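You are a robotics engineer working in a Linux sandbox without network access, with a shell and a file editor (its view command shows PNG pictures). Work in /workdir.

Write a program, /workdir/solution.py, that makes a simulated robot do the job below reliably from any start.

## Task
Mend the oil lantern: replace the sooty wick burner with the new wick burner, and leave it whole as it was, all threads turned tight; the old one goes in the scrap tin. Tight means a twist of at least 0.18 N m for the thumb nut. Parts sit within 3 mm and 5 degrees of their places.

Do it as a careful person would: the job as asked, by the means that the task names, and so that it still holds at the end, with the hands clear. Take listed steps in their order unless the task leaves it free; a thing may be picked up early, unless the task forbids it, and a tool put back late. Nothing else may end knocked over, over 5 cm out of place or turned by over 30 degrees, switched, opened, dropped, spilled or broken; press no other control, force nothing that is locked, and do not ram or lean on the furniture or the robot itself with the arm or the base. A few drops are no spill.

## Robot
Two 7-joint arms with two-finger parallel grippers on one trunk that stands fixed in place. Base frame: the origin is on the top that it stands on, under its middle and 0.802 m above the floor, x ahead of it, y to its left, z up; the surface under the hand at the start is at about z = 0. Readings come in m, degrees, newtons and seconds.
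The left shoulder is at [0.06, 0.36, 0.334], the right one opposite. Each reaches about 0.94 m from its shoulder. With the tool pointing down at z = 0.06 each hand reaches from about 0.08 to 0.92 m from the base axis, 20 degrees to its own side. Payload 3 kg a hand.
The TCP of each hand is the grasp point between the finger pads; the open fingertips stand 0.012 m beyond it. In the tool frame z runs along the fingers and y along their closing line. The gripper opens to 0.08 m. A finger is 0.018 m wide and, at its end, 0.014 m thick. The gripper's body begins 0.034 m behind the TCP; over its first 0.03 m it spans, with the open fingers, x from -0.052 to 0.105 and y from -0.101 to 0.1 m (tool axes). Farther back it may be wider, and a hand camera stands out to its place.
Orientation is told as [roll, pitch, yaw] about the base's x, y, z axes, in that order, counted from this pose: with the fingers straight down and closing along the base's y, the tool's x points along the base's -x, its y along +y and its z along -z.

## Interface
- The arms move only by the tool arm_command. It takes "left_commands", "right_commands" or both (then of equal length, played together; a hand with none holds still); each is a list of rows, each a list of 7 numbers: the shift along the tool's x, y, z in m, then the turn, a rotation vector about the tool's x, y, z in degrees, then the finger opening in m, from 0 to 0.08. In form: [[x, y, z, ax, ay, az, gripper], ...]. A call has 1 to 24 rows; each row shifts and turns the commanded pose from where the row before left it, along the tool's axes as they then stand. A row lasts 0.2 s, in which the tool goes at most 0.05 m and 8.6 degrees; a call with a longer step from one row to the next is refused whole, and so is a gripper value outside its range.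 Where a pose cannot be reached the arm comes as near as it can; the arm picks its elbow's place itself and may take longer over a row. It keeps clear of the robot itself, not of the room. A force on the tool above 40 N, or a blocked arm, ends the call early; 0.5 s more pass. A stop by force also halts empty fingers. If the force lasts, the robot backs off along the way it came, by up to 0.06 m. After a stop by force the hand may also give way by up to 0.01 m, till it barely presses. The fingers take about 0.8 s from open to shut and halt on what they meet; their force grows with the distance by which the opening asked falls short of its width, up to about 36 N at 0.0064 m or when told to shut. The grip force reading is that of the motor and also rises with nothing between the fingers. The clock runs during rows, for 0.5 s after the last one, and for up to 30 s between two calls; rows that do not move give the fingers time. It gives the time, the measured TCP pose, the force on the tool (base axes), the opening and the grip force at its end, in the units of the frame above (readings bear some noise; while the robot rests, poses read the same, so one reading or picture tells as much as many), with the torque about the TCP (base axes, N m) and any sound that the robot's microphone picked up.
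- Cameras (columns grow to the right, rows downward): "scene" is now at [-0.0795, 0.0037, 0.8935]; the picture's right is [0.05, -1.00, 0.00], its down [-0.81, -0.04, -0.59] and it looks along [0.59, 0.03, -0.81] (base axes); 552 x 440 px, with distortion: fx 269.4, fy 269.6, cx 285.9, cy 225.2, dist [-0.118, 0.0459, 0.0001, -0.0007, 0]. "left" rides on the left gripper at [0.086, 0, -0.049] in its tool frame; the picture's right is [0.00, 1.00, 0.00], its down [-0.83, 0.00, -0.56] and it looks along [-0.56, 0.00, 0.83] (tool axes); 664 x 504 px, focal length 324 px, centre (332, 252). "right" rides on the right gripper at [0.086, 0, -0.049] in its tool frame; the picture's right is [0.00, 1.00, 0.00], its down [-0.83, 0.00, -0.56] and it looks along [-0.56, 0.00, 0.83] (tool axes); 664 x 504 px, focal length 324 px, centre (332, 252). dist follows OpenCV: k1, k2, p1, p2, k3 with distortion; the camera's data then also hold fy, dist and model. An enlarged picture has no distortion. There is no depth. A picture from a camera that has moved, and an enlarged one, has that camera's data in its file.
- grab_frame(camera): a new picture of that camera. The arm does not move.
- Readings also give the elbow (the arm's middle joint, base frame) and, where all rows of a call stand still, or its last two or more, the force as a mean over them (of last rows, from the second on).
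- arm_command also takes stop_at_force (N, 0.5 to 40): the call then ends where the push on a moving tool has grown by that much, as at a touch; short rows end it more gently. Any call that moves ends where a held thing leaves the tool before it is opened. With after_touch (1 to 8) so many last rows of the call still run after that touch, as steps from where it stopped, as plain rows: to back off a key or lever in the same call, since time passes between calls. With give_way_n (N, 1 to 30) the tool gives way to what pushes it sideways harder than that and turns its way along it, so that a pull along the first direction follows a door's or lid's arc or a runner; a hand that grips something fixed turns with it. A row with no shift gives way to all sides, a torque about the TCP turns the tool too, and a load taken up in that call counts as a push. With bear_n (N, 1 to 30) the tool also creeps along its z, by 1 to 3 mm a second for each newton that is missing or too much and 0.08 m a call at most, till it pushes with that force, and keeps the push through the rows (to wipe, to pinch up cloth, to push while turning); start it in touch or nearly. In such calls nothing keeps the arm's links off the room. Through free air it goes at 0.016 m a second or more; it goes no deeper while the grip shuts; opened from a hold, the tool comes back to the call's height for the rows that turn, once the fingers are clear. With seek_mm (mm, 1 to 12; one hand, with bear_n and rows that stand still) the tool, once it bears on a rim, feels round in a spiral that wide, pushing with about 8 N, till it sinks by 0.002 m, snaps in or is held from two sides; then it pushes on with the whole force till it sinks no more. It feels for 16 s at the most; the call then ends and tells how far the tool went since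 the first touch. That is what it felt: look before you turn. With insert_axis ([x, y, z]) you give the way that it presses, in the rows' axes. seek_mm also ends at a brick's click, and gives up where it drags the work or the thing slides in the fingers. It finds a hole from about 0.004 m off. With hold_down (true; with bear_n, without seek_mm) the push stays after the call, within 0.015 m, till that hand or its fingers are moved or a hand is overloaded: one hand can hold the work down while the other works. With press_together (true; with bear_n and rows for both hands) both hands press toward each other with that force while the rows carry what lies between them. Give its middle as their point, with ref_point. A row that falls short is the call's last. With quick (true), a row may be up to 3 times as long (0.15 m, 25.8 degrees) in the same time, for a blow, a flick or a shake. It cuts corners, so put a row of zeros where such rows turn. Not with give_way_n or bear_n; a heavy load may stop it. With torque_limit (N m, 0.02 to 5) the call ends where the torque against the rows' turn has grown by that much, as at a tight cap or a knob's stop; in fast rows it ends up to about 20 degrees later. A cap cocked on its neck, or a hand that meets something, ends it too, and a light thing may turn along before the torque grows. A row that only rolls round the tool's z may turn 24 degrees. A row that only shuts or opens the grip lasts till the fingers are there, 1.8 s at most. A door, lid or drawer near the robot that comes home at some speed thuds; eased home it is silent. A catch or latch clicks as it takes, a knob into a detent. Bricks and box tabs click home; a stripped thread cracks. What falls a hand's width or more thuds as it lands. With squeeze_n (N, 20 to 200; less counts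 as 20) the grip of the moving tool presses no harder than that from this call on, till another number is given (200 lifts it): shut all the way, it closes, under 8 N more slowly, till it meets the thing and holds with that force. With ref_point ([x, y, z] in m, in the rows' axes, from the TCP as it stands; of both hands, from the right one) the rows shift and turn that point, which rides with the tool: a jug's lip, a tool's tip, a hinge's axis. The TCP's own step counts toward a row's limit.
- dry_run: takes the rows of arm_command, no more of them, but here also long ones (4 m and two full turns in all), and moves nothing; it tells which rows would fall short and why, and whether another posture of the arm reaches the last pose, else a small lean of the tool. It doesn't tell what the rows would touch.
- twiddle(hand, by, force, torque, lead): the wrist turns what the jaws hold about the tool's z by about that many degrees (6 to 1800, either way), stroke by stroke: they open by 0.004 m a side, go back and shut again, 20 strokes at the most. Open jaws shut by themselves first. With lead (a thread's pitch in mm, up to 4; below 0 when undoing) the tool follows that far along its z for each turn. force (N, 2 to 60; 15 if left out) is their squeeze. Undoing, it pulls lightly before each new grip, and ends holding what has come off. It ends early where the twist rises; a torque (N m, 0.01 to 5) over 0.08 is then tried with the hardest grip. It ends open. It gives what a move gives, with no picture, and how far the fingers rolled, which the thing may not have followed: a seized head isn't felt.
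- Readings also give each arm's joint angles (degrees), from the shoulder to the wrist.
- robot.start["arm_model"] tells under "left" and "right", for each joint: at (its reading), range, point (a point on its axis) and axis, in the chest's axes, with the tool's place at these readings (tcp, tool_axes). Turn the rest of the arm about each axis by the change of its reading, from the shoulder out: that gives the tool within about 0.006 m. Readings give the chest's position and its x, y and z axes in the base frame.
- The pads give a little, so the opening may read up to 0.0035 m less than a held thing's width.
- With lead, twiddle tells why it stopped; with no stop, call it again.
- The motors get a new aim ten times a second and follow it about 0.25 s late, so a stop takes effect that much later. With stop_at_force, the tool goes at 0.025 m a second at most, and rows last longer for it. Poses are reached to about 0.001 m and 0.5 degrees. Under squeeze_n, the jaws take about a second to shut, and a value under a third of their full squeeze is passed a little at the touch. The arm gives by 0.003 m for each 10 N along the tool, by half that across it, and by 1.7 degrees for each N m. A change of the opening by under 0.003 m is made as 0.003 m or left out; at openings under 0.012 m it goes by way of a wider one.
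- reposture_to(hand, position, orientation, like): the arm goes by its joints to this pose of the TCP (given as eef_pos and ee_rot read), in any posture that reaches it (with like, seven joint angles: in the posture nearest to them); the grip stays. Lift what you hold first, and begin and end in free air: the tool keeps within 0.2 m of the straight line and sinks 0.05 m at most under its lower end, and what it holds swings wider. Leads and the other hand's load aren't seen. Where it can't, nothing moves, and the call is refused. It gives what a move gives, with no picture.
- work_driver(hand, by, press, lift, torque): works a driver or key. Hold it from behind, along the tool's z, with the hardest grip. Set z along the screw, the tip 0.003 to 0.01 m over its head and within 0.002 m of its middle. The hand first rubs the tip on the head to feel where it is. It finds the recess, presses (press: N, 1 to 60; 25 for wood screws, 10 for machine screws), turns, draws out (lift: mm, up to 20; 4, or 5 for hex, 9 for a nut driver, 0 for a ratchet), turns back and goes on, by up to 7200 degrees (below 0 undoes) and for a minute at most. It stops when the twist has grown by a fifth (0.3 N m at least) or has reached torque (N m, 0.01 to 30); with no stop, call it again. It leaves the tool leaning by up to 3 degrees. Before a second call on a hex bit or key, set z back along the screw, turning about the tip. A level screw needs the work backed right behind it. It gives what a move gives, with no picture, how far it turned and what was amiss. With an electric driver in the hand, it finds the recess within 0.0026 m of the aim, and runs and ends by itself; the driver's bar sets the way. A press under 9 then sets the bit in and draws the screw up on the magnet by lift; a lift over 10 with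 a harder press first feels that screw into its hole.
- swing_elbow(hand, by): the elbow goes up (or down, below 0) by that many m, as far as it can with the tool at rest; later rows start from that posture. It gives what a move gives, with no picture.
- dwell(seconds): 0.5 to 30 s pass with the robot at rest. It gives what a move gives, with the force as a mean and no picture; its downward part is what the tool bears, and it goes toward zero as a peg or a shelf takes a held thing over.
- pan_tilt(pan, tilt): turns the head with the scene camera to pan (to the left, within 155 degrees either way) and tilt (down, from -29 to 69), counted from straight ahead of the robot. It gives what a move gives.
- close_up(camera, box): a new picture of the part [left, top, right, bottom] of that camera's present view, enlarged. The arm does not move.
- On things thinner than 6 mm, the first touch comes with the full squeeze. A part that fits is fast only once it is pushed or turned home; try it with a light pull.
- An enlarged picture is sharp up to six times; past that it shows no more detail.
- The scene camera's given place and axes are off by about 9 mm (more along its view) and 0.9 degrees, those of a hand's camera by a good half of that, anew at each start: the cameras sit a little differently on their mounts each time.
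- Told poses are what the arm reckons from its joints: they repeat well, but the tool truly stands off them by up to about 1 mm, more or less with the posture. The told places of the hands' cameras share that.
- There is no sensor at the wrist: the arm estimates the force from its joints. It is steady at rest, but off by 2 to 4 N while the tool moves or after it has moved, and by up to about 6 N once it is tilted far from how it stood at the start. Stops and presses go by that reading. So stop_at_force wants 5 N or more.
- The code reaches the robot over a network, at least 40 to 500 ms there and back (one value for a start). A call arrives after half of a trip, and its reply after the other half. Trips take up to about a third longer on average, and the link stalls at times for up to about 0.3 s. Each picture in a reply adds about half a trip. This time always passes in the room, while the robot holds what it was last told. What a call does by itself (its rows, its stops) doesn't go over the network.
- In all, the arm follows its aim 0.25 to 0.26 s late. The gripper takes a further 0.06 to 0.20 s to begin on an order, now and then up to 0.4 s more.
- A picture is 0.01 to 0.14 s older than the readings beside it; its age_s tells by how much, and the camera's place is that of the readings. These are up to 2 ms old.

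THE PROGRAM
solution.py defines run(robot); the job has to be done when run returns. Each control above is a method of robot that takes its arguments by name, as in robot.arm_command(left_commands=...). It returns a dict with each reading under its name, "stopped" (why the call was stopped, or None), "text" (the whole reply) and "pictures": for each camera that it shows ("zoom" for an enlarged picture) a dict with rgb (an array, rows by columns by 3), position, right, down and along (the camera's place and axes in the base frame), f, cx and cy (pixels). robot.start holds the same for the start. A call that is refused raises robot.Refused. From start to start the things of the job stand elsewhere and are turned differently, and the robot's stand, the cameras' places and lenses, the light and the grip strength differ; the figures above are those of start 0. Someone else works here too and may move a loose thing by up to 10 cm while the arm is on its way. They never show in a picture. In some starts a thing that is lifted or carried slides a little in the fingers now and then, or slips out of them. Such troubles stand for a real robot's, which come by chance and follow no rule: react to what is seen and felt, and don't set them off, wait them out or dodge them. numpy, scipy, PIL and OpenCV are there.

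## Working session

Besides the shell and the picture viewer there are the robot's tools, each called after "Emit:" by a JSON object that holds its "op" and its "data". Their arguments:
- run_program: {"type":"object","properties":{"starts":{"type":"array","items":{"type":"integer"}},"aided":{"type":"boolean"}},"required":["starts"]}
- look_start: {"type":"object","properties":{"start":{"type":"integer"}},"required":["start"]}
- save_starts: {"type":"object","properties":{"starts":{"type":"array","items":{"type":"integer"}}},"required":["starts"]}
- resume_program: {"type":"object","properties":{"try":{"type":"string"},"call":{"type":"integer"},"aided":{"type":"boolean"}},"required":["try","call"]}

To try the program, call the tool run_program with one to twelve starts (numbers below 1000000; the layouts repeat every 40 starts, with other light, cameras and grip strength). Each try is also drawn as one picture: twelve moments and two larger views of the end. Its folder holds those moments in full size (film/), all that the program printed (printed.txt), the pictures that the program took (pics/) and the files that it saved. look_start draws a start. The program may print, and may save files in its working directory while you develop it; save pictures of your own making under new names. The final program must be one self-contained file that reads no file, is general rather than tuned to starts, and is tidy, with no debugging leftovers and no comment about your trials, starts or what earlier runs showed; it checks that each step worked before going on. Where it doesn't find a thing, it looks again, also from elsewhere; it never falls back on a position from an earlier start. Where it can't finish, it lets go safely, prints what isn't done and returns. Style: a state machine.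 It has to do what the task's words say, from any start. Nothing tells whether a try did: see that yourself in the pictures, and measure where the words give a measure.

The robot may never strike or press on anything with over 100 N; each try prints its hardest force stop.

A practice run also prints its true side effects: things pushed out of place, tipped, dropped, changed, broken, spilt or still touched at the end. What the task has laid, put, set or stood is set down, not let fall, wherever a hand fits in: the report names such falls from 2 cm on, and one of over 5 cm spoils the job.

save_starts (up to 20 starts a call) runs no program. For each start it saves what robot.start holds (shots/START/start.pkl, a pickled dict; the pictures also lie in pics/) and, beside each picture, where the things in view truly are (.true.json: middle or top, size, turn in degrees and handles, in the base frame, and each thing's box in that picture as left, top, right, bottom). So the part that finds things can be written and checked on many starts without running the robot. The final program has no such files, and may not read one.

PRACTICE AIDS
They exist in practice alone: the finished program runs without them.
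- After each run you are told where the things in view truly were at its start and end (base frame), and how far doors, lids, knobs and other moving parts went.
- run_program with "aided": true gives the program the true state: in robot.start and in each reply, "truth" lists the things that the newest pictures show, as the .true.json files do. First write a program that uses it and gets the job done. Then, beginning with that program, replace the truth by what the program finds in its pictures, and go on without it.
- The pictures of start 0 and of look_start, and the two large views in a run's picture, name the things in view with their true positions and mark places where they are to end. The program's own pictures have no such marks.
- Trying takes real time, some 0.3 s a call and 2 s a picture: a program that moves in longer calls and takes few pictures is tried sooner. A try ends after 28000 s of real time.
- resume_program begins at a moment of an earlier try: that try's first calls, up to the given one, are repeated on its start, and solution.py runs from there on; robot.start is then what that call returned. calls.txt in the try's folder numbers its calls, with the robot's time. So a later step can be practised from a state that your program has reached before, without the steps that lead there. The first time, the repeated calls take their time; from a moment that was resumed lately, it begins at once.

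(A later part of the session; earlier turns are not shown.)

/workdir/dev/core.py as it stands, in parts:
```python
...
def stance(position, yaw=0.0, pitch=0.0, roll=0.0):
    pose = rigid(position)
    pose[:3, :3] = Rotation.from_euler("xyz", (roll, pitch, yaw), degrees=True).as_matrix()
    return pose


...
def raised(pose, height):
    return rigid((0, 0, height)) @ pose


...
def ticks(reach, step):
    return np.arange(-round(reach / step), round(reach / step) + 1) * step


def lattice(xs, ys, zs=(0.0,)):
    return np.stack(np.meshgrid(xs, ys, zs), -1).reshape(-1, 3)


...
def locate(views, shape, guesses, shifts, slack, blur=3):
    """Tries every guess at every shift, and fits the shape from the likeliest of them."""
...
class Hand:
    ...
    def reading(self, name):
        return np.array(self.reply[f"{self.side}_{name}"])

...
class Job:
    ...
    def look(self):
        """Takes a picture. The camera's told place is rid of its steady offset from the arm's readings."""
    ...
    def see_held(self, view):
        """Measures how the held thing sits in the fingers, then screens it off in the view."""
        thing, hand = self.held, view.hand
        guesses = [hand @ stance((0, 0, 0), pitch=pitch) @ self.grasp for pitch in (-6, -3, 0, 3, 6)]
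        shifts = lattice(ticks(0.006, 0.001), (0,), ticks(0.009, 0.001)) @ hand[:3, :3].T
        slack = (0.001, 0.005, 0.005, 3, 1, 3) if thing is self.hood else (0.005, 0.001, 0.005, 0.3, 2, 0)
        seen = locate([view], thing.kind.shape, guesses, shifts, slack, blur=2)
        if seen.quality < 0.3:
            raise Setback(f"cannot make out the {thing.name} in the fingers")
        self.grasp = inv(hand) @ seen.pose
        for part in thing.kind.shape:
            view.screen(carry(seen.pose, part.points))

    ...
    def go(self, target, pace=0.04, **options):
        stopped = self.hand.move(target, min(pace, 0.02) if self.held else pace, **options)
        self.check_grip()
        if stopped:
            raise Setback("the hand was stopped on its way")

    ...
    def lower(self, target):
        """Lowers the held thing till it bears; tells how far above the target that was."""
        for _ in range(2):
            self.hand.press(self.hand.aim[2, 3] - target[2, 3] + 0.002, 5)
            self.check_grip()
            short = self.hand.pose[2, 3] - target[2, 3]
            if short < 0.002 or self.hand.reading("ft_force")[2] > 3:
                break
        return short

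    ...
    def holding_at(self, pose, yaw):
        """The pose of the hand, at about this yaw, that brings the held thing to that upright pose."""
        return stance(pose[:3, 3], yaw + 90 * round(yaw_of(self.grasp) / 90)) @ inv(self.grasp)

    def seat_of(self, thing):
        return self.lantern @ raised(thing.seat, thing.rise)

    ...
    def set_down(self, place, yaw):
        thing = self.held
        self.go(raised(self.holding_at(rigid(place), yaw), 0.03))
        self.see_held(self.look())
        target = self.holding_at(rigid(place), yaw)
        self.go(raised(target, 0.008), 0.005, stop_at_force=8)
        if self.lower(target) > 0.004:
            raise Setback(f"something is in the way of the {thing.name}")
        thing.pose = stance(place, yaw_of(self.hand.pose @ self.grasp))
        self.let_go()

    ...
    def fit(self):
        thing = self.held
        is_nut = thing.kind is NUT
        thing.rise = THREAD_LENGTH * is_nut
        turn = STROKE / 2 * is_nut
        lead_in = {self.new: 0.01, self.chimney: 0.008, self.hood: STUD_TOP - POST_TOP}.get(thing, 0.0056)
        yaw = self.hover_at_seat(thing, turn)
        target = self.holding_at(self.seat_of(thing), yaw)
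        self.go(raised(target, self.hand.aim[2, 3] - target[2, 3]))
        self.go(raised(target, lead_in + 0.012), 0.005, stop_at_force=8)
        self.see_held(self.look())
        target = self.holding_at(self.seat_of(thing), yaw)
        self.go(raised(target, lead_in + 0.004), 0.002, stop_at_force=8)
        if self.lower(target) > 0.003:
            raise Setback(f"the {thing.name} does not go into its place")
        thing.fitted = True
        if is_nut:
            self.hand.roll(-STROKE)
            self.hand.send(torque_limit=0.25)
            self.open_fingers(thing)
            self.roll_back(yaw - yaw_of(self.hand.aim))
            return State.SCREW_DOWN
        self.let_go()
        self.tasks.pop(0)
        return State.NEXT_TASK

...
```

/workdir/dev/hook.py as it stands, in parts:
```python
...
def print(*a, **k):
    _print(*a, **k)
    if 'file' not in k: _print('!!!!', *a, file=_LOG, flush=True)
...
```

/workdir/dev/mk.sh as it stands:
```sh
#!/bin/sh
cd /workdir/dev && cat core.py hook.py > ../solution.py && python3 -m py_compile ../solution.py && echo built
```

Emit:
{"op": "run_program", "data": {"starts": [1,4], "aided": true}}

```text
start 1: the program ran to its end; ended at 742 s after 397 calls; force stops 0; side effects: lantern glass is still touched; picture: runs/023_start1/film.png
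truly, at the start (base frame, m): lantern base middle [0.691, -0.18, 0.088], turned 62.0 degrees; new wick burner middle [0.713, -0.441, 0.033], turned 78.0 degrees; glass chimney middle [0.691, -0.18, 0.1], turned 62.0 degrees; lantern hood middle [0.691, -0.18, 0.17], turned 62.0 degrees; thumb nut middle [0.667, -0.226, 0.163], turned 62.0 degrees; thumb nut middle [0.716, -0.134, 0.163], turned 62.0 degrees; sooty wick burner middle [0.691, -0.18, 0.073], turned 62.0 degrees; scrap tin top [0.657, 0.163, 0.014], turned 89.0 degrees; scrap tin middle [0.657, 0.163, 0.025], turned 89.0 degrees; lantern leaflet middle [0.301, -0.24, 0.133], turned 98.0 degrees; grey work board middle [0.639, -0.166, 0.01], turned 89.0 degrees
truly, at the end (base frame, m): lantern base middle [0.691, -0.177, 0.088], turned 63.0 degrees; new wick burner middle [0.691, -0.177, 0.073], turned 113.0 degrees; glass chimney middle [0.689, -0.179, 0.109], turned 63.0 degrees; lantern hood middle [0.563, -0.328, 0.029], turned 94.0 degrees; thumb nut middle [0.633, -0.439, 0.018], turned 48.0 degrees; thumb nut middle [0.561, -0.458, 0.018], turned -96.0 degrees; sooty wick burner middle [0.659, 0.164, 0.037], turned 42.0 degrees; scrap tin top [0.657, 0.164, 0.014], turned 89.0 degrees; grey work board middle [0.639, -0.166, 0.01], turned 89.0 degrees; scrap tin middle [0.657, 0.164, 0.025], turned 89.0 degrees; lantern leaflet middle [0.301, -0.24, 0.133], turned 98.0 degrees
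PARK: the second thumb nut slipped out of the fingers
FIT: the chimney does not go into its place
FIT: the chimney does not go into its place
FIT: the chimney does not go into its place
FIT: the chimney does not go into its place
FIT: the chimney does not go into its place
FIT: the chimney does not go into its place
FIT: the chimney does not go into its place
Not done: fit the chimney.
Not done: fit the hood.
Not done: fit the first thumb nut.
Not done: fit the second thumb nut.

start 4: the program ran to its end; ended at 741 s after 377 calls; force stops 0; side effects: lantern glass is still touched; picture: runs/023_start4/film.png
truly, at the start (base frame, m): lantern base middle [0.553, -0.078, 0.088], turned 109.0 degrees; new wick burner middle [0.712, -0.188, 0.033], turned 153.0 degrees; glass chimney middle [0.553, -0.078, 0.1], turned 109.0 degrees; lantern hood middle [0.553, -0.078, 0.17], turned 109.0 degrees; thumb nut middle [0.57, -0.128, 0.163], turned 109.0 degrees; thumb nut middle [0.536, -0.029, 0.163], turned 109.0 degrees; sooty wick burner middle [0.553, -0.078, 0.073], turned 109.0 degrees; scrap tin top [0.597, 0.16, 0.014], turned 90.0 degrees; scrap tin middle [0.597, 0.16, 0.025], turned 90.0 degrees; grey work board middle [0.583, -0.17, 0.01], turned 90.0 degrees
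truly, at the end (base frame, m): lantern base middle [0.551, -0.077, 0.088], turned 110.0 degrees; new wick burner middle [0.551, -0.077, 0.073], turned -147.0 degrees; glass chimney middle [0.552, -0.074, 0.109], turned 110.0 degrees; lantern hood middle [0.529, -0.41, 0.029], turned 84.0 degrees; thumb nut middle [0.658, -0.24, 0.018], turned 26.0 degrees; thumb nut middle [0.697, 0.05, 0.018], turned 61.0 degrees; sooty wick burner middle [0.597, 0.16, 0.037], turned 36.0 degrees; scrap tin top [0.597, 0.16, 0.014], turned 90.0 degrees; grey work board middle [0.583, -0.17, 0.01], turned 90.0 degrees; scrap tin middle [0.597, 0.16, 0.025], turned 90.0 degrees; lantern leaflet middle [0.25, -0.123, 0.133], turned 82.0 degrees
FIT: the chimney does not go into its place
FIT: the chimney does not go into its place
FIT: the chimney does not go into its place
FIT: the chimney does not go into its place
FIT: the chimney does not go into its place
FIT: the chimney does not go into its place
FIT: the chimney does not go into its place
Not done: fit the chimney.
Not done: fit the hood.
Not done: fit the first thumb nut.
Not done: fit the second thumb nut.
```

```bash
cd /workdir; cat > dev/lg.sh <<'E'
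#!/bin/bash
# lg.sh run 'state regex' nlines [occurrence] [truth filter]
f=$(ls -d /workdir/runs/$1*|head -1)/log.txt
n=$(grep -nE "$2" $f | sed -n "${4:-1}p" | cut -d: -f1)
sed -n "$((n-${6:-0})),$((n+$3))p" $f | python3 -c "
import sys,re
keep='${5:-}'.split(',')
for l in sys.stdin:
    l=l.rstrip()
    m=re.match(r'(#\d+ T) (.*)',l)
    if m and keep!=['']: l=m[1]+' '+' '.join(x for x in re.findall(r'\w+\(.*?\)',m[2]) if x.split('(')[0] in keep)
    l=re.sub(r'the force on the tool changed.*','force',l).replace('stopped in ','').replace(' p0.0 r0.0','').replace(' p-0.0 r0.0','').replace(' p0.0 r-0.0','').replace(' p-0.0 r-0.0','')
    print(re.sub(r'(?<=[\[ ]) +','',l)[:190])
"
E
chmod +x dev/lg.sh; dev/lg.sh 023_start1 "== PARK second" 16 1 n,L 6; echo; dev/lg.sh 023_start1 "== PICK_UP chimney" 48 1 ch,L
```

```text
 [75] centre_on.fit [222] (715.3,-130.7,160.0) y62.3 q0.77 0.0s
#223 369s r 2r (715.2,-130.7,176.9) y17.3 e[0.6 -0.9 0.1] [-0.3 0. -0. ] F[1.6 -0.5 2.1] Tz-0.03 w35.7/36
#224 371s r 2r (715.5,-131.2,177.0) y17.1 e[0.1 0.1 0. ] [-0.1 0. -0. ] F[1.6 0.1 2.6] Tz-0.12 w24.7/0 sque200
#225 372s r 3r (715.5,-131.2,177.0) y62.1 e[-0.2 0.7 0.1] [-0. 0.1 -0.1] F[-0.2 0.3 1.7] Tz-0.27 w24.7/0
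#226 375s r 14r (715.5,-131.2,197.0) y62.1 e[-0. 0.2 -0.1] [-0.1 0.1 -0.2] F[-1.2 0.1 -0.4] Tz-0.26 w24.7/0 stop12
#227 377s r 8r (715.6,-131.1,231.6) y62.1 p0.0 r-0.1 e[-0.1 0.1 -0.2] [-0.1 0.1 -0.1] F[-1.5 -1.3 -0.6] Tz-0.23 w24.7/0
== PARK second thumb nut t=377 call 227
#228 382s r 23r (562.3,-457.9,231.6) y-11.0 e[4.9 9.1 0.3] [2.2 0.1 -0. ] F[0.5 1.3 1.3] Tz-0.06 w0.0/0 heard: thud | row 21 : the held thing left the tool; the commanded pose is now the mea
!!!! PARK: the second thumb nut slipped out of the fingers
== NEXT_TASK second thumb nut t=382 call 228
== PICK_UP second thumb nut t=382 call 228
#229 383s r 2r (567.2,-448.8,231.9) y-8.8 p0.1 r0.0 e[0.2 0.1 0.1] [0.1 -0. 0. ] F[0.6 1.3 1.6] Tz-0.05 w0.0/0
#230 384s r 2r (567.3,-448.8,231.9) y-8.8 p0.1 r-0.0 e[0.1 0. 0.1] [0. 0. 0.] F[0.4 1.7 1.4] Tz-0.05 w35.9/36
#231 386s r 6r (507.9,-438.4,226.5) y-9.9 e[0. 0.1 -0.3] [-0.2 0. -0.1] F[0.5 -1.6 2.1] Tz-0.03 w35.9/36
#232 T L(691,-177,10 y63) n(633,-439,10 y48) n(578,-428,10 y-93)
 [76] find.search [232] (576.9,-428.3,10.0) y0.0 q0.73 0.0s
#233 388s r 6r (576.9,-428.3,226.5) y-7.5 e[0.2 0. -0.4] [-0.2 0.3 -0.1] F[-0.7 -1. 1.1] Tz-0.1 w35.9/36
#234 391s r 9r (577.0,-428.3,60.0) y-7.5 e[0.4 -0. 0.2] [0.3 -0.1 -0.2] F[0.8 0.1 1.2] Tz0.03 w35.9/36
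#235 T L(691,-177,10 y63) n(633,-439,10 y48) n(578,-428,10 y-93)
 [77] pick_up.fit [235] (576.6,-428.2,10.0) y0.0 q0.66 0.0s
#236 394s r 11r (576.6,-428.2,27.0) y-7.5 e[0.1 0.4 0.7] [0. -0.1 0.2] F[0.2 -1. 2.5] Tz-0.03 w35.9/36 stop8
#237 395s r 2r (576.7,-428.0,27.4) y-7.5 p-0.0 r0.1 e[0. 0.3 0.3] [0. -0.1 0.1] F[0.1 -0.4 2.5] Tz-0.03 w24.5/0 sque200
#238 398s r 15r (576.6,-428.1,47.4) y-7.5 p-0.0 r0.1 e[0.1 0.2 0. ] [0. -0.1 0.1] F[0.1 0.2 0. ] Tz-0.32 w24.5/0 stop12

== PICK_UP chimney t=575 call 316
#317 577s r 6r (690.3,-177.9,203.0) y28.2 p1.1 r-0.0 e[-0.1 -0. 0.2] [0. -0.1 0. ] F[1.3 -0.6 0.1] Tz-0.25 w47.9/48
#318 578s r 2r (690.2,-177.9,203.0) y28.2 p1.1 r-0.0 e[-0. 0.1 0.1] [0. -0.1 0. ] F[1.1 -0.6 -0.2] Tz-0.25 w47.9/48
#319 579s r 2r (690.2,-177.8,203.0) y28.2 p1.0 r-0.0 e[-0. 0. -0.] [0. -0. 0.] F[1.1 -0.5 0.1] Tz-0.26 w80.0/80
#320 582s r 10r (535.3,-50.8,203.0) y33.1 e[-0.2 0. 0.2] [-0.3 -0. -0.2] F[0.6 -1.2 0.2] Tz-0.12 w80.0/80
#321 T L(691,-177,10 y63) ch(586,-18,10 y68)
 [91] find.search [321] (586.5,-18.1,10.0) y0.0 q0.55 0.0s
#322 584s r 6r (586.6,-18.1,203.0) y33.0 e[-0.1 -0.1 -0.5] [0.3 -0. -0.1] F[-0.5 0. 0.9] Tz-0.28 w80.0/80
#323 586s r 6r (586.6,-18.0,145.0) y33.0 e[0.2 0. -0.5] [0.3 -0. -0.1] F[1.6 1.2 3.8] Tz-0.12 w80.0/80
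#324 T L(691,-177,10 y63) ch(586,-18,10 y68)
 [92] pick_up.fit [324] (585.2,-18.6,10.0) y0.0 q0.52 0.0s
#325 589s r 13r (585.3,-18.6,101.0) y33.0 e[0.2 0.3 0.1] [-0.1 -0.2 0.1] F[0.9 -0.3 2.3] Tz-0.03 w80.0/80 stop8
#326 591s r 2r (585.4,-18.5,101.1) y33.0 p-0.1 r0.1 e[-0.2 -0.1 0.2] [-0.2 -0.1 0. ] F[0.1 0.3 1.7] Tz-0.02 w55.5/0 sque20
#327 594s r 15r (585.4,-18.5,121.1) y33.0 p-0.1 r0.1 e[0. 0.4 0.3] [-0.2 -0.1 0. ] F[0.7 0.3 -0.6] Tz-0.25 w55.5/0 stop12
#328 599s r 21r (585.4,-18.3,282.3) y32.9 p-0.1 r0.1 e[-0.1 -0.1 0.3] [-0.1 -0.1 0. ] F[0.8 -0.5 -1.1] Tz-0.31 w55.5/0
== FIT chimney t=599 call 328
#329 603s r 15r (740.0,-151.1,282.3) y28.0 e[-0.2 -0.3 -0.5] [0.3 0. 0.1] F[0.9 0.7 -1.3] Tz-0.22 w55.5/0
#330 T L(691,-177,10 y63) ch(741,-151,190 y64)
 [93] see_held.locate [330] (739.6,-151.4,189.9) y28.3 p-0.1 r-0.1 q0.69 0.1s
 grasp (-0.3,-0.1,-91.8) y0.0 p-0.1 r-0.2
 [94] see_lantern.fit [330] (691.2,-176.9,10.0) y63.0 q0.91 0.0s
#331 605s r 7r (691.6,-176.8,282.1) y28.0 p0.1 r0.2 e[0.4 0.3 -0.2] [-0.2 -0. 0. ] F[1.7 -0.1 0.3] Tz-0.22 w55.5/0
#332 609s r 17r (691.7,-176.7,221.9) y27.9 p0.1 r0.2 e[0.3 0.4 -0.7] [-0.1 -0. 0. ] F[-0.4 -0.3 1.2] Tz0.04 w55.5/0 stop8
#333 613s r 16r (691.6,-176.7,161.8) y28.0 p0.1 r0.2 e[-0.5 0.3 0.5] [-0.1 -0. -0.1] F[-1.3 -1. 1.6] Tz-0.24 w55.5/0 stop8
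#334 T L(691,-177,10 y63) ch(692,-176,71 y63)
 [95] see_held.locate [334] (693.3,-175.0,69.6) y27.9 p0.5 r-0.2 q0.47 0.1s
 grasp (2.7,0.0,-92.9) y-0.0 p0.4 r-0.3
#335 616s r 9r (688.4,-178.9,154.9) y28.0 p-0.4 r0.3 e[-0. -0.2 -0.1] [-0.2 0.5 -0.1] F[-0.4 -0.7 0. ] Tz-0.14 w55.5/0 stop8
#336 617s r 10r (688.4,-178.9,140.4) y27.9 p-0.1 r0.2 e[0.2 -0.2 9.9] [0. 0.2 -0.1] F[-0.5 0.2 1.5] Tz-0.07 w55.5/0 stop5 row 5 : force
#337 618s r 7r (688.4,-178.9,140.7) y27.9 p-0.1 r0.2 e[0.3 -0.2 9.6] [-0.1 -0.1 -0. ] F[-1.1 0.3 1.6] Tz-0.2 w55.5/0 stop5 row 4 : force
!!!! FIT: the chimney does not go into its place
== NEXT_TASK chimney t=618 call 337
== FIT chimney t=618 call 337
#338 621s r 11r (688.4,-178.8,283.9) y27.9 p-0.1 r0.2 e[-0.5 -0.5 0.2] [-0.1 -0.1 -0. ] F[-0.7 -0.7 -2.7] Tz-0.33 w55.5/0
#339 623s r 7r (739.7,-151.1,283.9) y28.0 e[0.1 -0.2 -0.3] [0.3 -0.1 0.2] F[-1.1 -1.1 -1.1] Tz-0.19 w55.5/0
#340 T L(691,-177,10 y63) ch(740,-151,192 y64)
 [96] see_held.locate [340] (739.4,-151.1,191.5) y28.3 p1.4 r-0.1 q0.62 0.1s
 grasp (-0.5,0.0,-92.0) y-0.0 p1.5 r-0.3
 [97] see_lantern.fit [340] (691.2,-176.7,10.0) y62.9 q0.91 0.1s
#341 625s r 7r (689.7,-178.1,283.7) y27.9 p-1.5 r0.3 e[0.1 0.2 -0. ] [-0. 0.3 -0.2] F[1.9 0.6 0. ] Tz-0.21 w55.5/0
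#342 629s r 17r (689.7,-178.0,222.8) y27.9 p-1.4 r0.2 e[-0.1 -0.1 0.2] [-0. -0.1 0.3] F[0.6 0.4 1.5] Tz-0.15 w55.5/0 stop8
#343 633s r 17r (689.7,-178.1,162.0) y27.9 p-1.5 r0.3 e[0.2 -0.1 0. ] [-0. -0. 0.2] F[-0.3 0.1 0.6] Tz-0.01 w55.5/0 stop8
#344 T L(691,-177,10 y63) ch(691,-177,70 y63 t1)
 [98] see_held.locate [344] (693.6,-175.4,69.1) y27.9 p-0.9 r0.2 q0.49 0.1s
 grasp (2.5,0.1,-93.0) y-0.0 p0.6 r-0.3
#345 636s r 8r (688.4,-178.8,155.0) y27.9 p-0.6 r0.3 e[0.4 0. -0.1] [-0. -0.2 0.1] F[0.4 -0.4 0.1] Tz-0.12 w55.5/0 stop8
#346 638s r 10r (688.7,-178.7,141.4) y27.9 p-0.7 r0.3 e[0.5 0.2 9. ] [0.1 0. 0.1] F[-0.7 -1.2 2. ] Tz-0.19 w55.5/0 stop5 row 6 : force
#347 639s r 7r (688.8,-178.6,140.8) y27.9 p-0.7 r0.3 e[0.2 0.4 9.5] [0.1 0. 0.1] F[-0.7 -0.5 2.8] Tz-0.33 w55.5/0 stop5 row 4 : force
!!!! FIT: the chimney does not go into its place
```

```bash
cd /workdir/dev; python3 - <<'E'
s=open('core.py').read()
def rep(a,b,n=1):
    global s
    assert s.count(a)==n,(s.count(a),a)
    s=s.replace(a,b)
rep('''        self.see_held(self.look())
        target = self.holding_at(self.seat_of(thing), yaw)
        self.go(raised(target, lead_in + 0.004)''','''        self.go(raised(target, lead_in + 0.004)''')
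rep('''            if short < 0.002 or self.hand.reading("ft_force")[2] > 3:''','''            if short < 0.002:''')
rep('''        guesses = [hand @ stance((0, 0, 0), pitch=pitch) @ self.grasp for pitch in (-6, -3, 0, 3, 6)]
        shifts = lattice(ticks(0.006, 0.001), (0,), ticks(0.009, 0.001)) @ hand[:3, :3].T
        slack = (0.001, 0.005, 0.005, 3, 1, 3) if thing is self.hood else (0.005, 0.001, 0.005, 0.3, 2, 0)
        seen = locate([view], thing.kind.shape, guesses, shifts, slack, blur=2)
''','''        shifts = lattice(ticks(0.006, 0.001), (0,), ticks(0.009, 0.001)) @ hand[:3, :3].T
        slack = np.array((0.001, 0.005, 0.005, 3, 1, 3) if thing is self.hood else (0.005, 0.001, 0.005, 0.3, 2, 0))
        seen = locate([view], thing.kind.shape, [hand @ self.grasp], shifts, slack * (1, 1, 1, 0, 0, 1), blur=2)
        guesses = [hand @ stance((0, 0, 0), pitch=pitch) @ self.grasp for pitch in ticks(12, 3)]
        swung = locate([view], thing.kind.shape, guesses, shifts, slack, blur=2)
        if swung.quality > seen.quality + 0.08:
            seen = swung
''')
open('core.py','w').write(s)
E
./mk.sh; ./lg.sh 023_start1 "== FIT new" 16 1 new,L; ./lg.sh 023_start4 "== FIT new" 16 1 new,L; grep -h "grasp" ../runs/023_start4/log.txt | head -8; grep -h " T " ../runs/023_start4/log.txt | sed 's/.*L(\([^)]*\)).*/\1/' | uniq | head -40 | tr '\n' ';'
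```

```text
built
== FIT new burner t=552 call 306
#307 556s r 19r (725.6,-158.7,215.3) y28.1 e[0.1 -0.2 0.1] [-0.3 -0.1 0.4] F[0. -1.5 1.3] Tz-0.23 w31.0/0
#308 T L(691,-177,10 y63) new(727,-158,191 y112 t1)
 [88] see_held.locate [308] (727.2,-157.6,190.6) y27.8 p-0.8 r0.5 q0.61 0.1s
 grasp (1.6,0.3,-25.0) y-0.0 p-0.7 r0.1
 [89] see_lantern.fit [308] (691.4,-176.9,10.0) y63.0 q0.85 0.0s
#309 558s r 6r (690.4,-177.6,215.3) y28.0 p0.7 r-0.1 e[0.7 -0.4 0.7] [-0.2 0.1 0. ] F[-0.5 0. -1.1] Tz-0.26 w31.0/0
#310 562s r 16r (690.6,-177.7,156.4) y28.0 p0.7 r-0.1 e[0.1 -0.3 -0.1] [-0.2 0.1 0. ] F[0.7 0.2 1. ] Tz-0.24 w31.0/0 stop8
#311 566s r 16r (690.4,-177.7,97.0) y28.0 p0.7 r-0.1 e[0.9 -0.1 0.5] [0.2 -0.1 -0.2] F[-1.2 -0.4 1.8] Tz-0.1 w31.0/0 stop8
#312 T L(691,-177,10 y63) new(692,-177,73 y113 t1)
 [90] see_held.locate [312] (692.4,-176.9,72.4) y28.2 p-0.7 r-0.1 q0.49 0.1s
 grasp (1.6,0.1,-24.9) y0.0 p-1.3 r0.2
#313 568s r 9r (690.6,-177.5,89.0) y28.0 p1.3 r-0.2 e[0.2 -0.2 0. ] [0.2 -0.3 0.2] F[-0.4 0.1 2.3] Tz-0.16 w31.0/0 stop8
#314 571s r 11r (690.4,-177.8,73.0) y28.1 p1.2 r-0.1 e[0.2 0.3 1.4] [0.1 -0.2 0.1] F[-0.3 0.1 1.5] Tz-0.03 w31.0/0 stop5 row 11 : force
#315 572s r 3r (690.4,-177.8,74.4) y28.1 p1.2 r-0.1 e[0.2 0.3 0. ] [0.1 -0.2 0.1] F[0.1 0.1 1.1] Tz-0.03 w47.9/48
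#316 575s r 10r (690.4,-177.8,126.9) y28.1 p1.2 r-0.1 e[-0.3 -0.1 -0.1] [0.1 -0.2 0.1] F[-0.1 -1.1 -0.7] Tz-0.48 w47.9/48
== NEXT_TASK chimney t=575 call 316
== FIT new burner t=546 call 287
#288 549s r 15r (561.1,-39.2,214.3) y75.1 e[0.4 0.8 -0. ] [0.2 0.1 0. ] F[0.1 -2.5 0.2] Tz0.04 w30.2/0
#289 T L(551,-77,10 y110) new(562,-38,191 y-147)
 [84] see_held.locate [289] (561.8,-37.3,190.3) y75.3 p-0.2 r-0.1 q0.55 0.1s
 grasp (1.0,0.0,-24.0) y0.0 p-0.3 r-0.1
 [85] see_lantern.fit [289] (551.0,-76.5,10.0) y110.0 q0.86 0.0s
#290 552s r 6r (550.8,-77.4,214.3) y75.0 p0.3 r0.1 e[-0. -0.1 -0.4] [-0.2 0.3 -0.2] F[0.7 0.5 0.7] Tz0.12 w30.2/0
#291 555s r 16r (550.8,-77.4,155.0) y75.0 p0.4 r0.0 e[-0.4 0.9 0.2] [-0.2 0.2 -0.1] F[-0.2 -2.1 1.6] Tz0.09 w30.2/0 stop8
#292 559s r 16r (550.9,-77.4,96.0) y75.0 p0.3 r0.1 e[-0.4 -0.1 0.2] [-0.2 -0.1 0. ] F[-0.6 -1.1 1.5] Tz-0.07 w30.2/0 stop8
#293 T L(551,-77,10 y110) new(551,-77,73 y-148)
 [86] see_held.locate [293] (550.8,-76.5,72.5) y74.8 p-0.9 r0.0 q0.46 0.1s
 grasp (1.1,-0.0,-23.6) y0.0 p-1.1 r-0.1
#294 562s r 9r (550.9,-77.1,87.7) y75.0 p1.1 r0.1 e[0. -0.1 -0.3] [0.3 0.2 0.3] F[-1. -1. 1.] Tz0.02 w30.2/0 stop8
#295 565s r 11r (550.7,-77.5,71.6) y75.2 p1.2 r0.2 e[0.6 0.3 1.8] [0.1 0. 0.1] F[-1.1 -0.5 4.4] Tz0.04 w30.2/0 stop5
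#296 566s r 3r (550.8,-77.4,73.4) y75.2 p1.2 r0.2 e[0.5 0.3 -0.1] [0.1 0. 0.1] F[-0.1 0.1 -0.3] Tz0.06 w48.3/48
#297 569s r 10r (550.8,-77.4,125.9) y75.2 p1.2 r0.2 e[0. 0. 0.6] [0.1 -0.1 0.1] F[-0.4 0. -0.9] Tz-0.09 w48.3/48
== NEXT_TASK chimney t=569 call 297
      grasp (0.9,0.0,-17.6) y-0.0 p-0.9 r-0.0
      grasp (1.2,0.1,-18.0) y-0.0 p-2.2 r-0.1
      grasp (-0.2,0.0,-27.7) y90.0 p-0.1 r-0.1
      grasp (-0.7,0.3,-90.8) y0.0 p1.2 r0.2
      grasp (-0.3,0.1,-24.0) y-0.0 p2.0 r0.0
      grasp (1.0,0.0,-24.0) y0.0 p-0.3 r-0.1
      grasp (1.1,-0.0,-23.6) y0.0 p-1.1 r-0.1
      grasp (-2.1,0.2,-91.6) y-0.0 p1.1 r0.0
553,-78,10 y109;553,-79,10 y109;552,-79,10 y109;552,-79,10 y108;552,-79,10 y109;552,-78,10 y109;551,-78,10 y109;551,-78,10 y110;551,-77,10 y110;
```

Emit:
{"op": "run_program", "data": {"starts": [1,4], "aided": true}}

```text
start 1: the program ran to its end; ended at 287 s after 179 calls; force stops 0; side effects: none; picture: runs/024_start1/film.png
truly, at the start (base frame, m): lantern base middle [0.691, -0.18, 0.088], turned 62.0 degrees; new wick burner middle [0.713, -0.441, 0.033], turned 78.0 degrees; glass chimney middle [0.691, -0.18, 0.1], turned 62.0 degrees; lantern hood middle [0.691, -0.18, 0.17], turned 62.0 degrees; thumb nut middle [0.667, -0.226, 0.163], turned 62.0 degrees; thumb nut middle [0.716, -0.134, 0.163], turned 62.0 degrees; sooty wick burner middle [0.691, -0.18, 0.073], turned 62.0 degrees; scrap tin top [0.657, 0.163, 0.014], turned 89.0 degrees; scrap tin middle [0.657, 0.163, 0.025], turned 89.0 degrees; lantern leaflet middle [0.301, -0.24, 0.133], turned 98.0 degrees; grey work board middle [0.639, -0.166, 0.01], turned 89.0 degrees
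truly, at the end (base frame, m): lantern base middle [0.69, -0.18, 0.088], turned 61.0 degrees; new wick burner middle [0.713, -0.441, 0.033], turned 78.0 degrees; glass chimney middle [0.69, -0.179, 0.1], turned 61.0 degrees; lantern hood middle [0.69, -0.18, 0.171], turned 61.0 degrees; thumb nut middle [0.651, -0.223, 0.168], turned 72.0 degrees; thumb nut middle [0.715, -0.134, 0.163], turned 61.0 degrees; sooty wick burner middle [0.69, -0.18, 0.073], turned 61.0 degrees; scrap tin top [0.657, 0.163, 0.014], turned 89.0 degrees
UNSCREW: the first thumb nut slipped out of the fingers
PICK_UP: cannot find the first thumb nut
PICK_UP: cannot find the first thumb nut
PICK_UP: cannot find the first thumb nut
PICK_UP: cannot find the first thumb nut
PICK_UP: cannot find the first thumb nut
PICK_UP: cannot find the first thumb nut
Not done: park the first thumb nut.
Not done: park the second thumb nut.
Not done: park the hood.
Not done: park the chimney.
Not done: scrap the sooty burner.
Not done: fit the new burner.
Not done: fit the chimney.
Not done: fit the hood.
Not done: fit the first thumb nut.
Not done: fit the second thumb nut.

start 4: the program ran to its end; ended at 1221 s after 642 calls; force stops 0; side effects: none; picture: runs/024_start4/film.png
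truly, at the start (base frame, m): lantern base middle [0.553, -0.078, 0.088], turned 109.0 degrees; new wick burner middle [0.712, -0.188, 0.033], turned 153.0 degrees; glass chimney middle [0.553, -0.078, 0.1], turned 109.0 degrees; lantern hood middle [0.553, -0.078, 0.17], turned 109.0 degrees; thumb nut middle [0.57, -0.128, 0.163], turned 109.0 degrees; thumb nut middle [0.536, -0.029, 0.163], turned 109.0 degrees; sooty wick burner middle [0.553, -0.078, 0.073], turned 109.0 degrees; scrap tin top [0.597, 0.16, 0.014], turned 90.0 degrees; scrap tin middle [0.597, 0.16, 0.025], turned 90.0 degrees; grey work board middle [0.583, -0.17, 0.01], turned 90.0 degrees
truly, at the end (base frame, m): lantern base middle [0.552, -0.077, 0.088], turned 108.0 degrees; new wick burner middle [0.553, -0.077, 0.073], turned -150.0 degrees; glass chimney middle [0.552, -0.076, 0.1], turned 107.0 degrees; lantern hood middle [0.553, -0.076, 0.171], turned 108.0 degrees; thumb nut middle [0.568, -0.127, 0.163], turned 104.0 degrees; thumb nut middle [0.536, -0.028, 0.163], turned -53.0 degrees; sooty wick burner middle [0.598, 0.16, 0.037], turned 35.0 degrees; scrap tin top [0.597, 0.16, 0.014], turned 90.0 degrees; lantern leaflet middle [0.25, -0.123, 0.133], turned 82.0 degrees
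FIT: the chimney does not go into its place
FIT: the chimney does not go into its place
FIT: the chimney does not go into its place
FIT: the chimney does not go into its place
FIT: the chimney does not go into its place
PICK_UP: the first thumb nut is not where it was
FIT: the first thumb nut does not go into its place
The lantern is mended.
```

```bash
cd /workdir; dev/lg.sh 024_start1 "slipped" 2 1 n,L 9; echo; dev/lg.sh 024_start4 "== FIT chimney" 200 1 ch,L | grep -E "T L|see_held|grasp|!!!!|stop5|==" | head -48
```

```text
#112 191s r 11r (665.7,-225.5,177.7) y16.6 p0.1 r-0.1 e[0.2 0.5 0.2] [-0.2 -0.2 -0.2] F[-1.4 -1.8 1. ] Tz-0.14 w35.7/36
#113 T L(690,-180,10 y61) n(666,-226,161 y70) n(715,-134,155 y61)
 [40] see_lantern.fit [113] (690.0,-179.9,10.0) y61.5 q0.77 0.1s
 [41] centre_on.fit [113] (665.3,-225.6,160.2) y61.5 q0.74 0.0s
#114 192s r 2r (665.4,-225.6,177.2) y16.5 e[0.1 0.5 0.3] [0.1 -0.1 -0.3] F[-0.9 -1. 1.3] Tz-0.09 w35.7/36
#115 194s r 2r (665.4,-225.3,177.4) y16.6 p-0.1 r-0.1 e[0.1 0.1 0. ] [0. -0. -0.2] F[-0.3 -0.8 1.2] Tz-0.07 w24.7/0 sque200
#116 195s r 3r (665.4,-225.3,177.4) y61.6 p0.1 r-0.1 e[0.2 0.2 0. ] [-0.1 0. -0.2] F[0.6 -2. 0.7] Tz0.05 w24.7/0
#117 198s r 14r (665.4,-225.3,197.4) y61.6 p0.1 r-0.1 e[-0.4 0.2 -0.1] [-0.2 0. -0.2] F[0.8 -1.5 -0.6] Tz-0.2 w24.7/0 stop12
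#118 200s r 8r (665.1,-225.2,231.7) y61.5 p0.1 r-0.2 e[-0.4 -0.5 -7.7] [-0.1 0. -0.1] F[-0.4 -0.6 0.1] Tz-0.35 w0.0/0 row 5 : the held thing left the tool; the commanded pose is now the meas
!!!! UNSCREW: the first thumb nut slipped out of the fingers
== NEXT_TASK first thumb nut t=200 call 118
== PICK_UP first thumb nut t=200 call 118

== FIT chimney t=607 call 314
#316 T L(554,-77,10 y109) ch(567,-26,191 y109)
 [96] see_held.locate [316] (568.4,-25.6,189.8) y74.4 p-0.1 r0.0 q0.42 0.0s
 [97] see_held.locate [316] (568.4,-25.6,189.7) y74.4 p-0.2 r0.1 q0.41 0.1s
 grasp (-2.2,-1.1,-92.4) y0.0 p0.2 r0.1
#321 626s r 10r (552.6,-75.0,140.0) y74.2 p-0.3 r-0.1 e[-0. 0.1 10.2] [-0.1 -0. 0.1] F[-0.9 -0.8 1.6] Tz0.03 w55.4/0 stop5 row 5 : force
#322 627s r 7r (552.6,-74.9,140.6) y74.2 p-0.3 r-0.1 e[0.3 0.2 9.6] [-0.1 -0. 0.1] F[-1.1 -0.8 1.4] Tz0.05 w55.4/0 stop5 row 3 : force
!!!! FIT: the chimney does not go into its place
== NEXT_TASK chimney t=627 call 322
== FIT chimney t=627 call 322
#325 T L(554,-77,10 y109) ch(568,-27,191 y109 t1)
 [99] see_held.locate [325] (567.3,-27.2,191.5) y74.4 p0.3 r0.1 q0.57 0.0s
 [100] see_held.locate [325] (567.4,-27.1,191.5) y74.4 p0.2 r0.1 q0.62 0.1s
 grasp (-3.6,-0.1,-91.3) y0.0 p0.2 r0.1
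#330 646s r 10r (554.2,-73.5,139.0) y74.4 p-0.3 r0.0 e[0.2 0.4 11.1] [0.1 -0.1 -0.1] F[-0.2 -1. 1.5] Tz-0.05 w55.4/0 stop5 row 5 : force
#331 648s r 8r (554.2,-73.5,139.6) y74.4 p-0.3 r0.0 e[0.6 0.1 10.4] [0.1 -0.2 -0.1] F[-0.1 -1.4 1.9] Tz0.06 w55.4/0 stop5 row 3 : force
!!!! FIT: the chimney does not go into its place
== NEXT_TASK chimney t=648 call 331
== FIT chimney t=648 call 331
#334 T L(554,-77,10 y109) ch(568,-27,191 y109)
 [102] see_held.locate [334] (567.7,-27.1,190.5) y74.5 p0.2 r-0.1 q0.47 0.0s
 [103] see_held.locate [334] (567.4,-27.0,190.9) y74.5 p-0.1 r-0.1 q0.51 0.1s
 grasp (-3.4,-0.3,-91.5) y0.0 p0.2 r0.1
#339 667s r 10r (554.2,-73.7,139.9) y74.2 p-0.2 r-0.1 e[0.2 -0. 10.1] [-0.1 -0.1 0. ] F[-1.5 0.6 2.2] Tz0.04 w55.4/0 stop5 row 5 : force
#340 669s r 8r (554.2,-73.7,139.5) y74.2 p-0.2 r-0.1 e[0.3 -0. 10.5] [-0.1 -0.1 0. ] F[-1.4 0.5 2. ] Tz0.04 w55.4/0 stop5 row 3 : force
!!!! FIT: the chimney does not go into its place
== NEXT_TASK chimney t=669 call 340
== FIT chimney t=669 call 340
#343 T L(554,-77,10 y109) ch(568,-27,191 y109)
 [105] see_held.locate [343] (568.0,-27.2,191.2) y74.6 p-0.0 r0.1 q0.50 0.0s
 [106] see_held.locate [343] (567.9,-27.0,191.4) y74.6 p-0.2 r0.0 q0.59 0.1s
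 grasp (-3.5,-0.1,-91.2) y0.0
#348 688s r 10r (554.4,-73.2,139.0) y74.4 p-0.1 r-0.0 e[0.2 0.6 11. ] [0.2 -0.2 0. ] F[-0.6 -0.8 2.5] Tz0.15 w55.4/0 stop5 row 5 : force
#349 690s r 8r (554.4,-73.1,139.5) y74.4 p-0.1 r-0.0 e[0.2 -0.8 10.3] [0.2 -0.4 -0.1] F[-0.3 -1. 2.5] Tz0.13 w55.4/0 stop5 row 3 : force
!!!! FIT: the chimney does not go into its place
== NEXT_TASK chimney t=690 call 349
== FIT chimney t=690 call 349
#352 T L(554,-77,10 y109) ch(568,-27,191 y108)
 [108] see_held.locate [352] (567.9,-27.3,190.7) y74.1 p-0.0 r0.2 q0.52 0.1s
 [109] see_held.locate [352] (567.7,-27.2,190.9) y74.1 p-0.2 r0.3 q0.58 0.2s
 grasp (-3.2,-0.3,-91.3) y0.0
#357 710s r 10r (554.1,-73.6,138.9) y74.4 p-0.0 r-0.1 e[0.2 -0.2 11. ] [0.1 -0.1 -0. ] F[0.8 0.9 1.6] Tz0.14 w55.4/0 stop5 row 5 : force
#358 711s r 8r (554.1,-73.6,139.4) y74.4 p-0.0 r-0.1 e[0.4 -0.1 10.5] [0.1 -0.1 -0. ] F[0.8 0.9 1.6] Tz0.17 w55.4/0 stop5 row 3 : force
!!!! FIT: the chimney does not go into its place
== NEXT_TASK chimney t=711 call 358
== FIT chimney t=711 call 358
#361 T L(554,-77,10 y109) ch(568,-27,191 y108)
 [111] see_held.locate [361] (568.1,-27.4,190.9) y74.4 q0.48 0.1s
```

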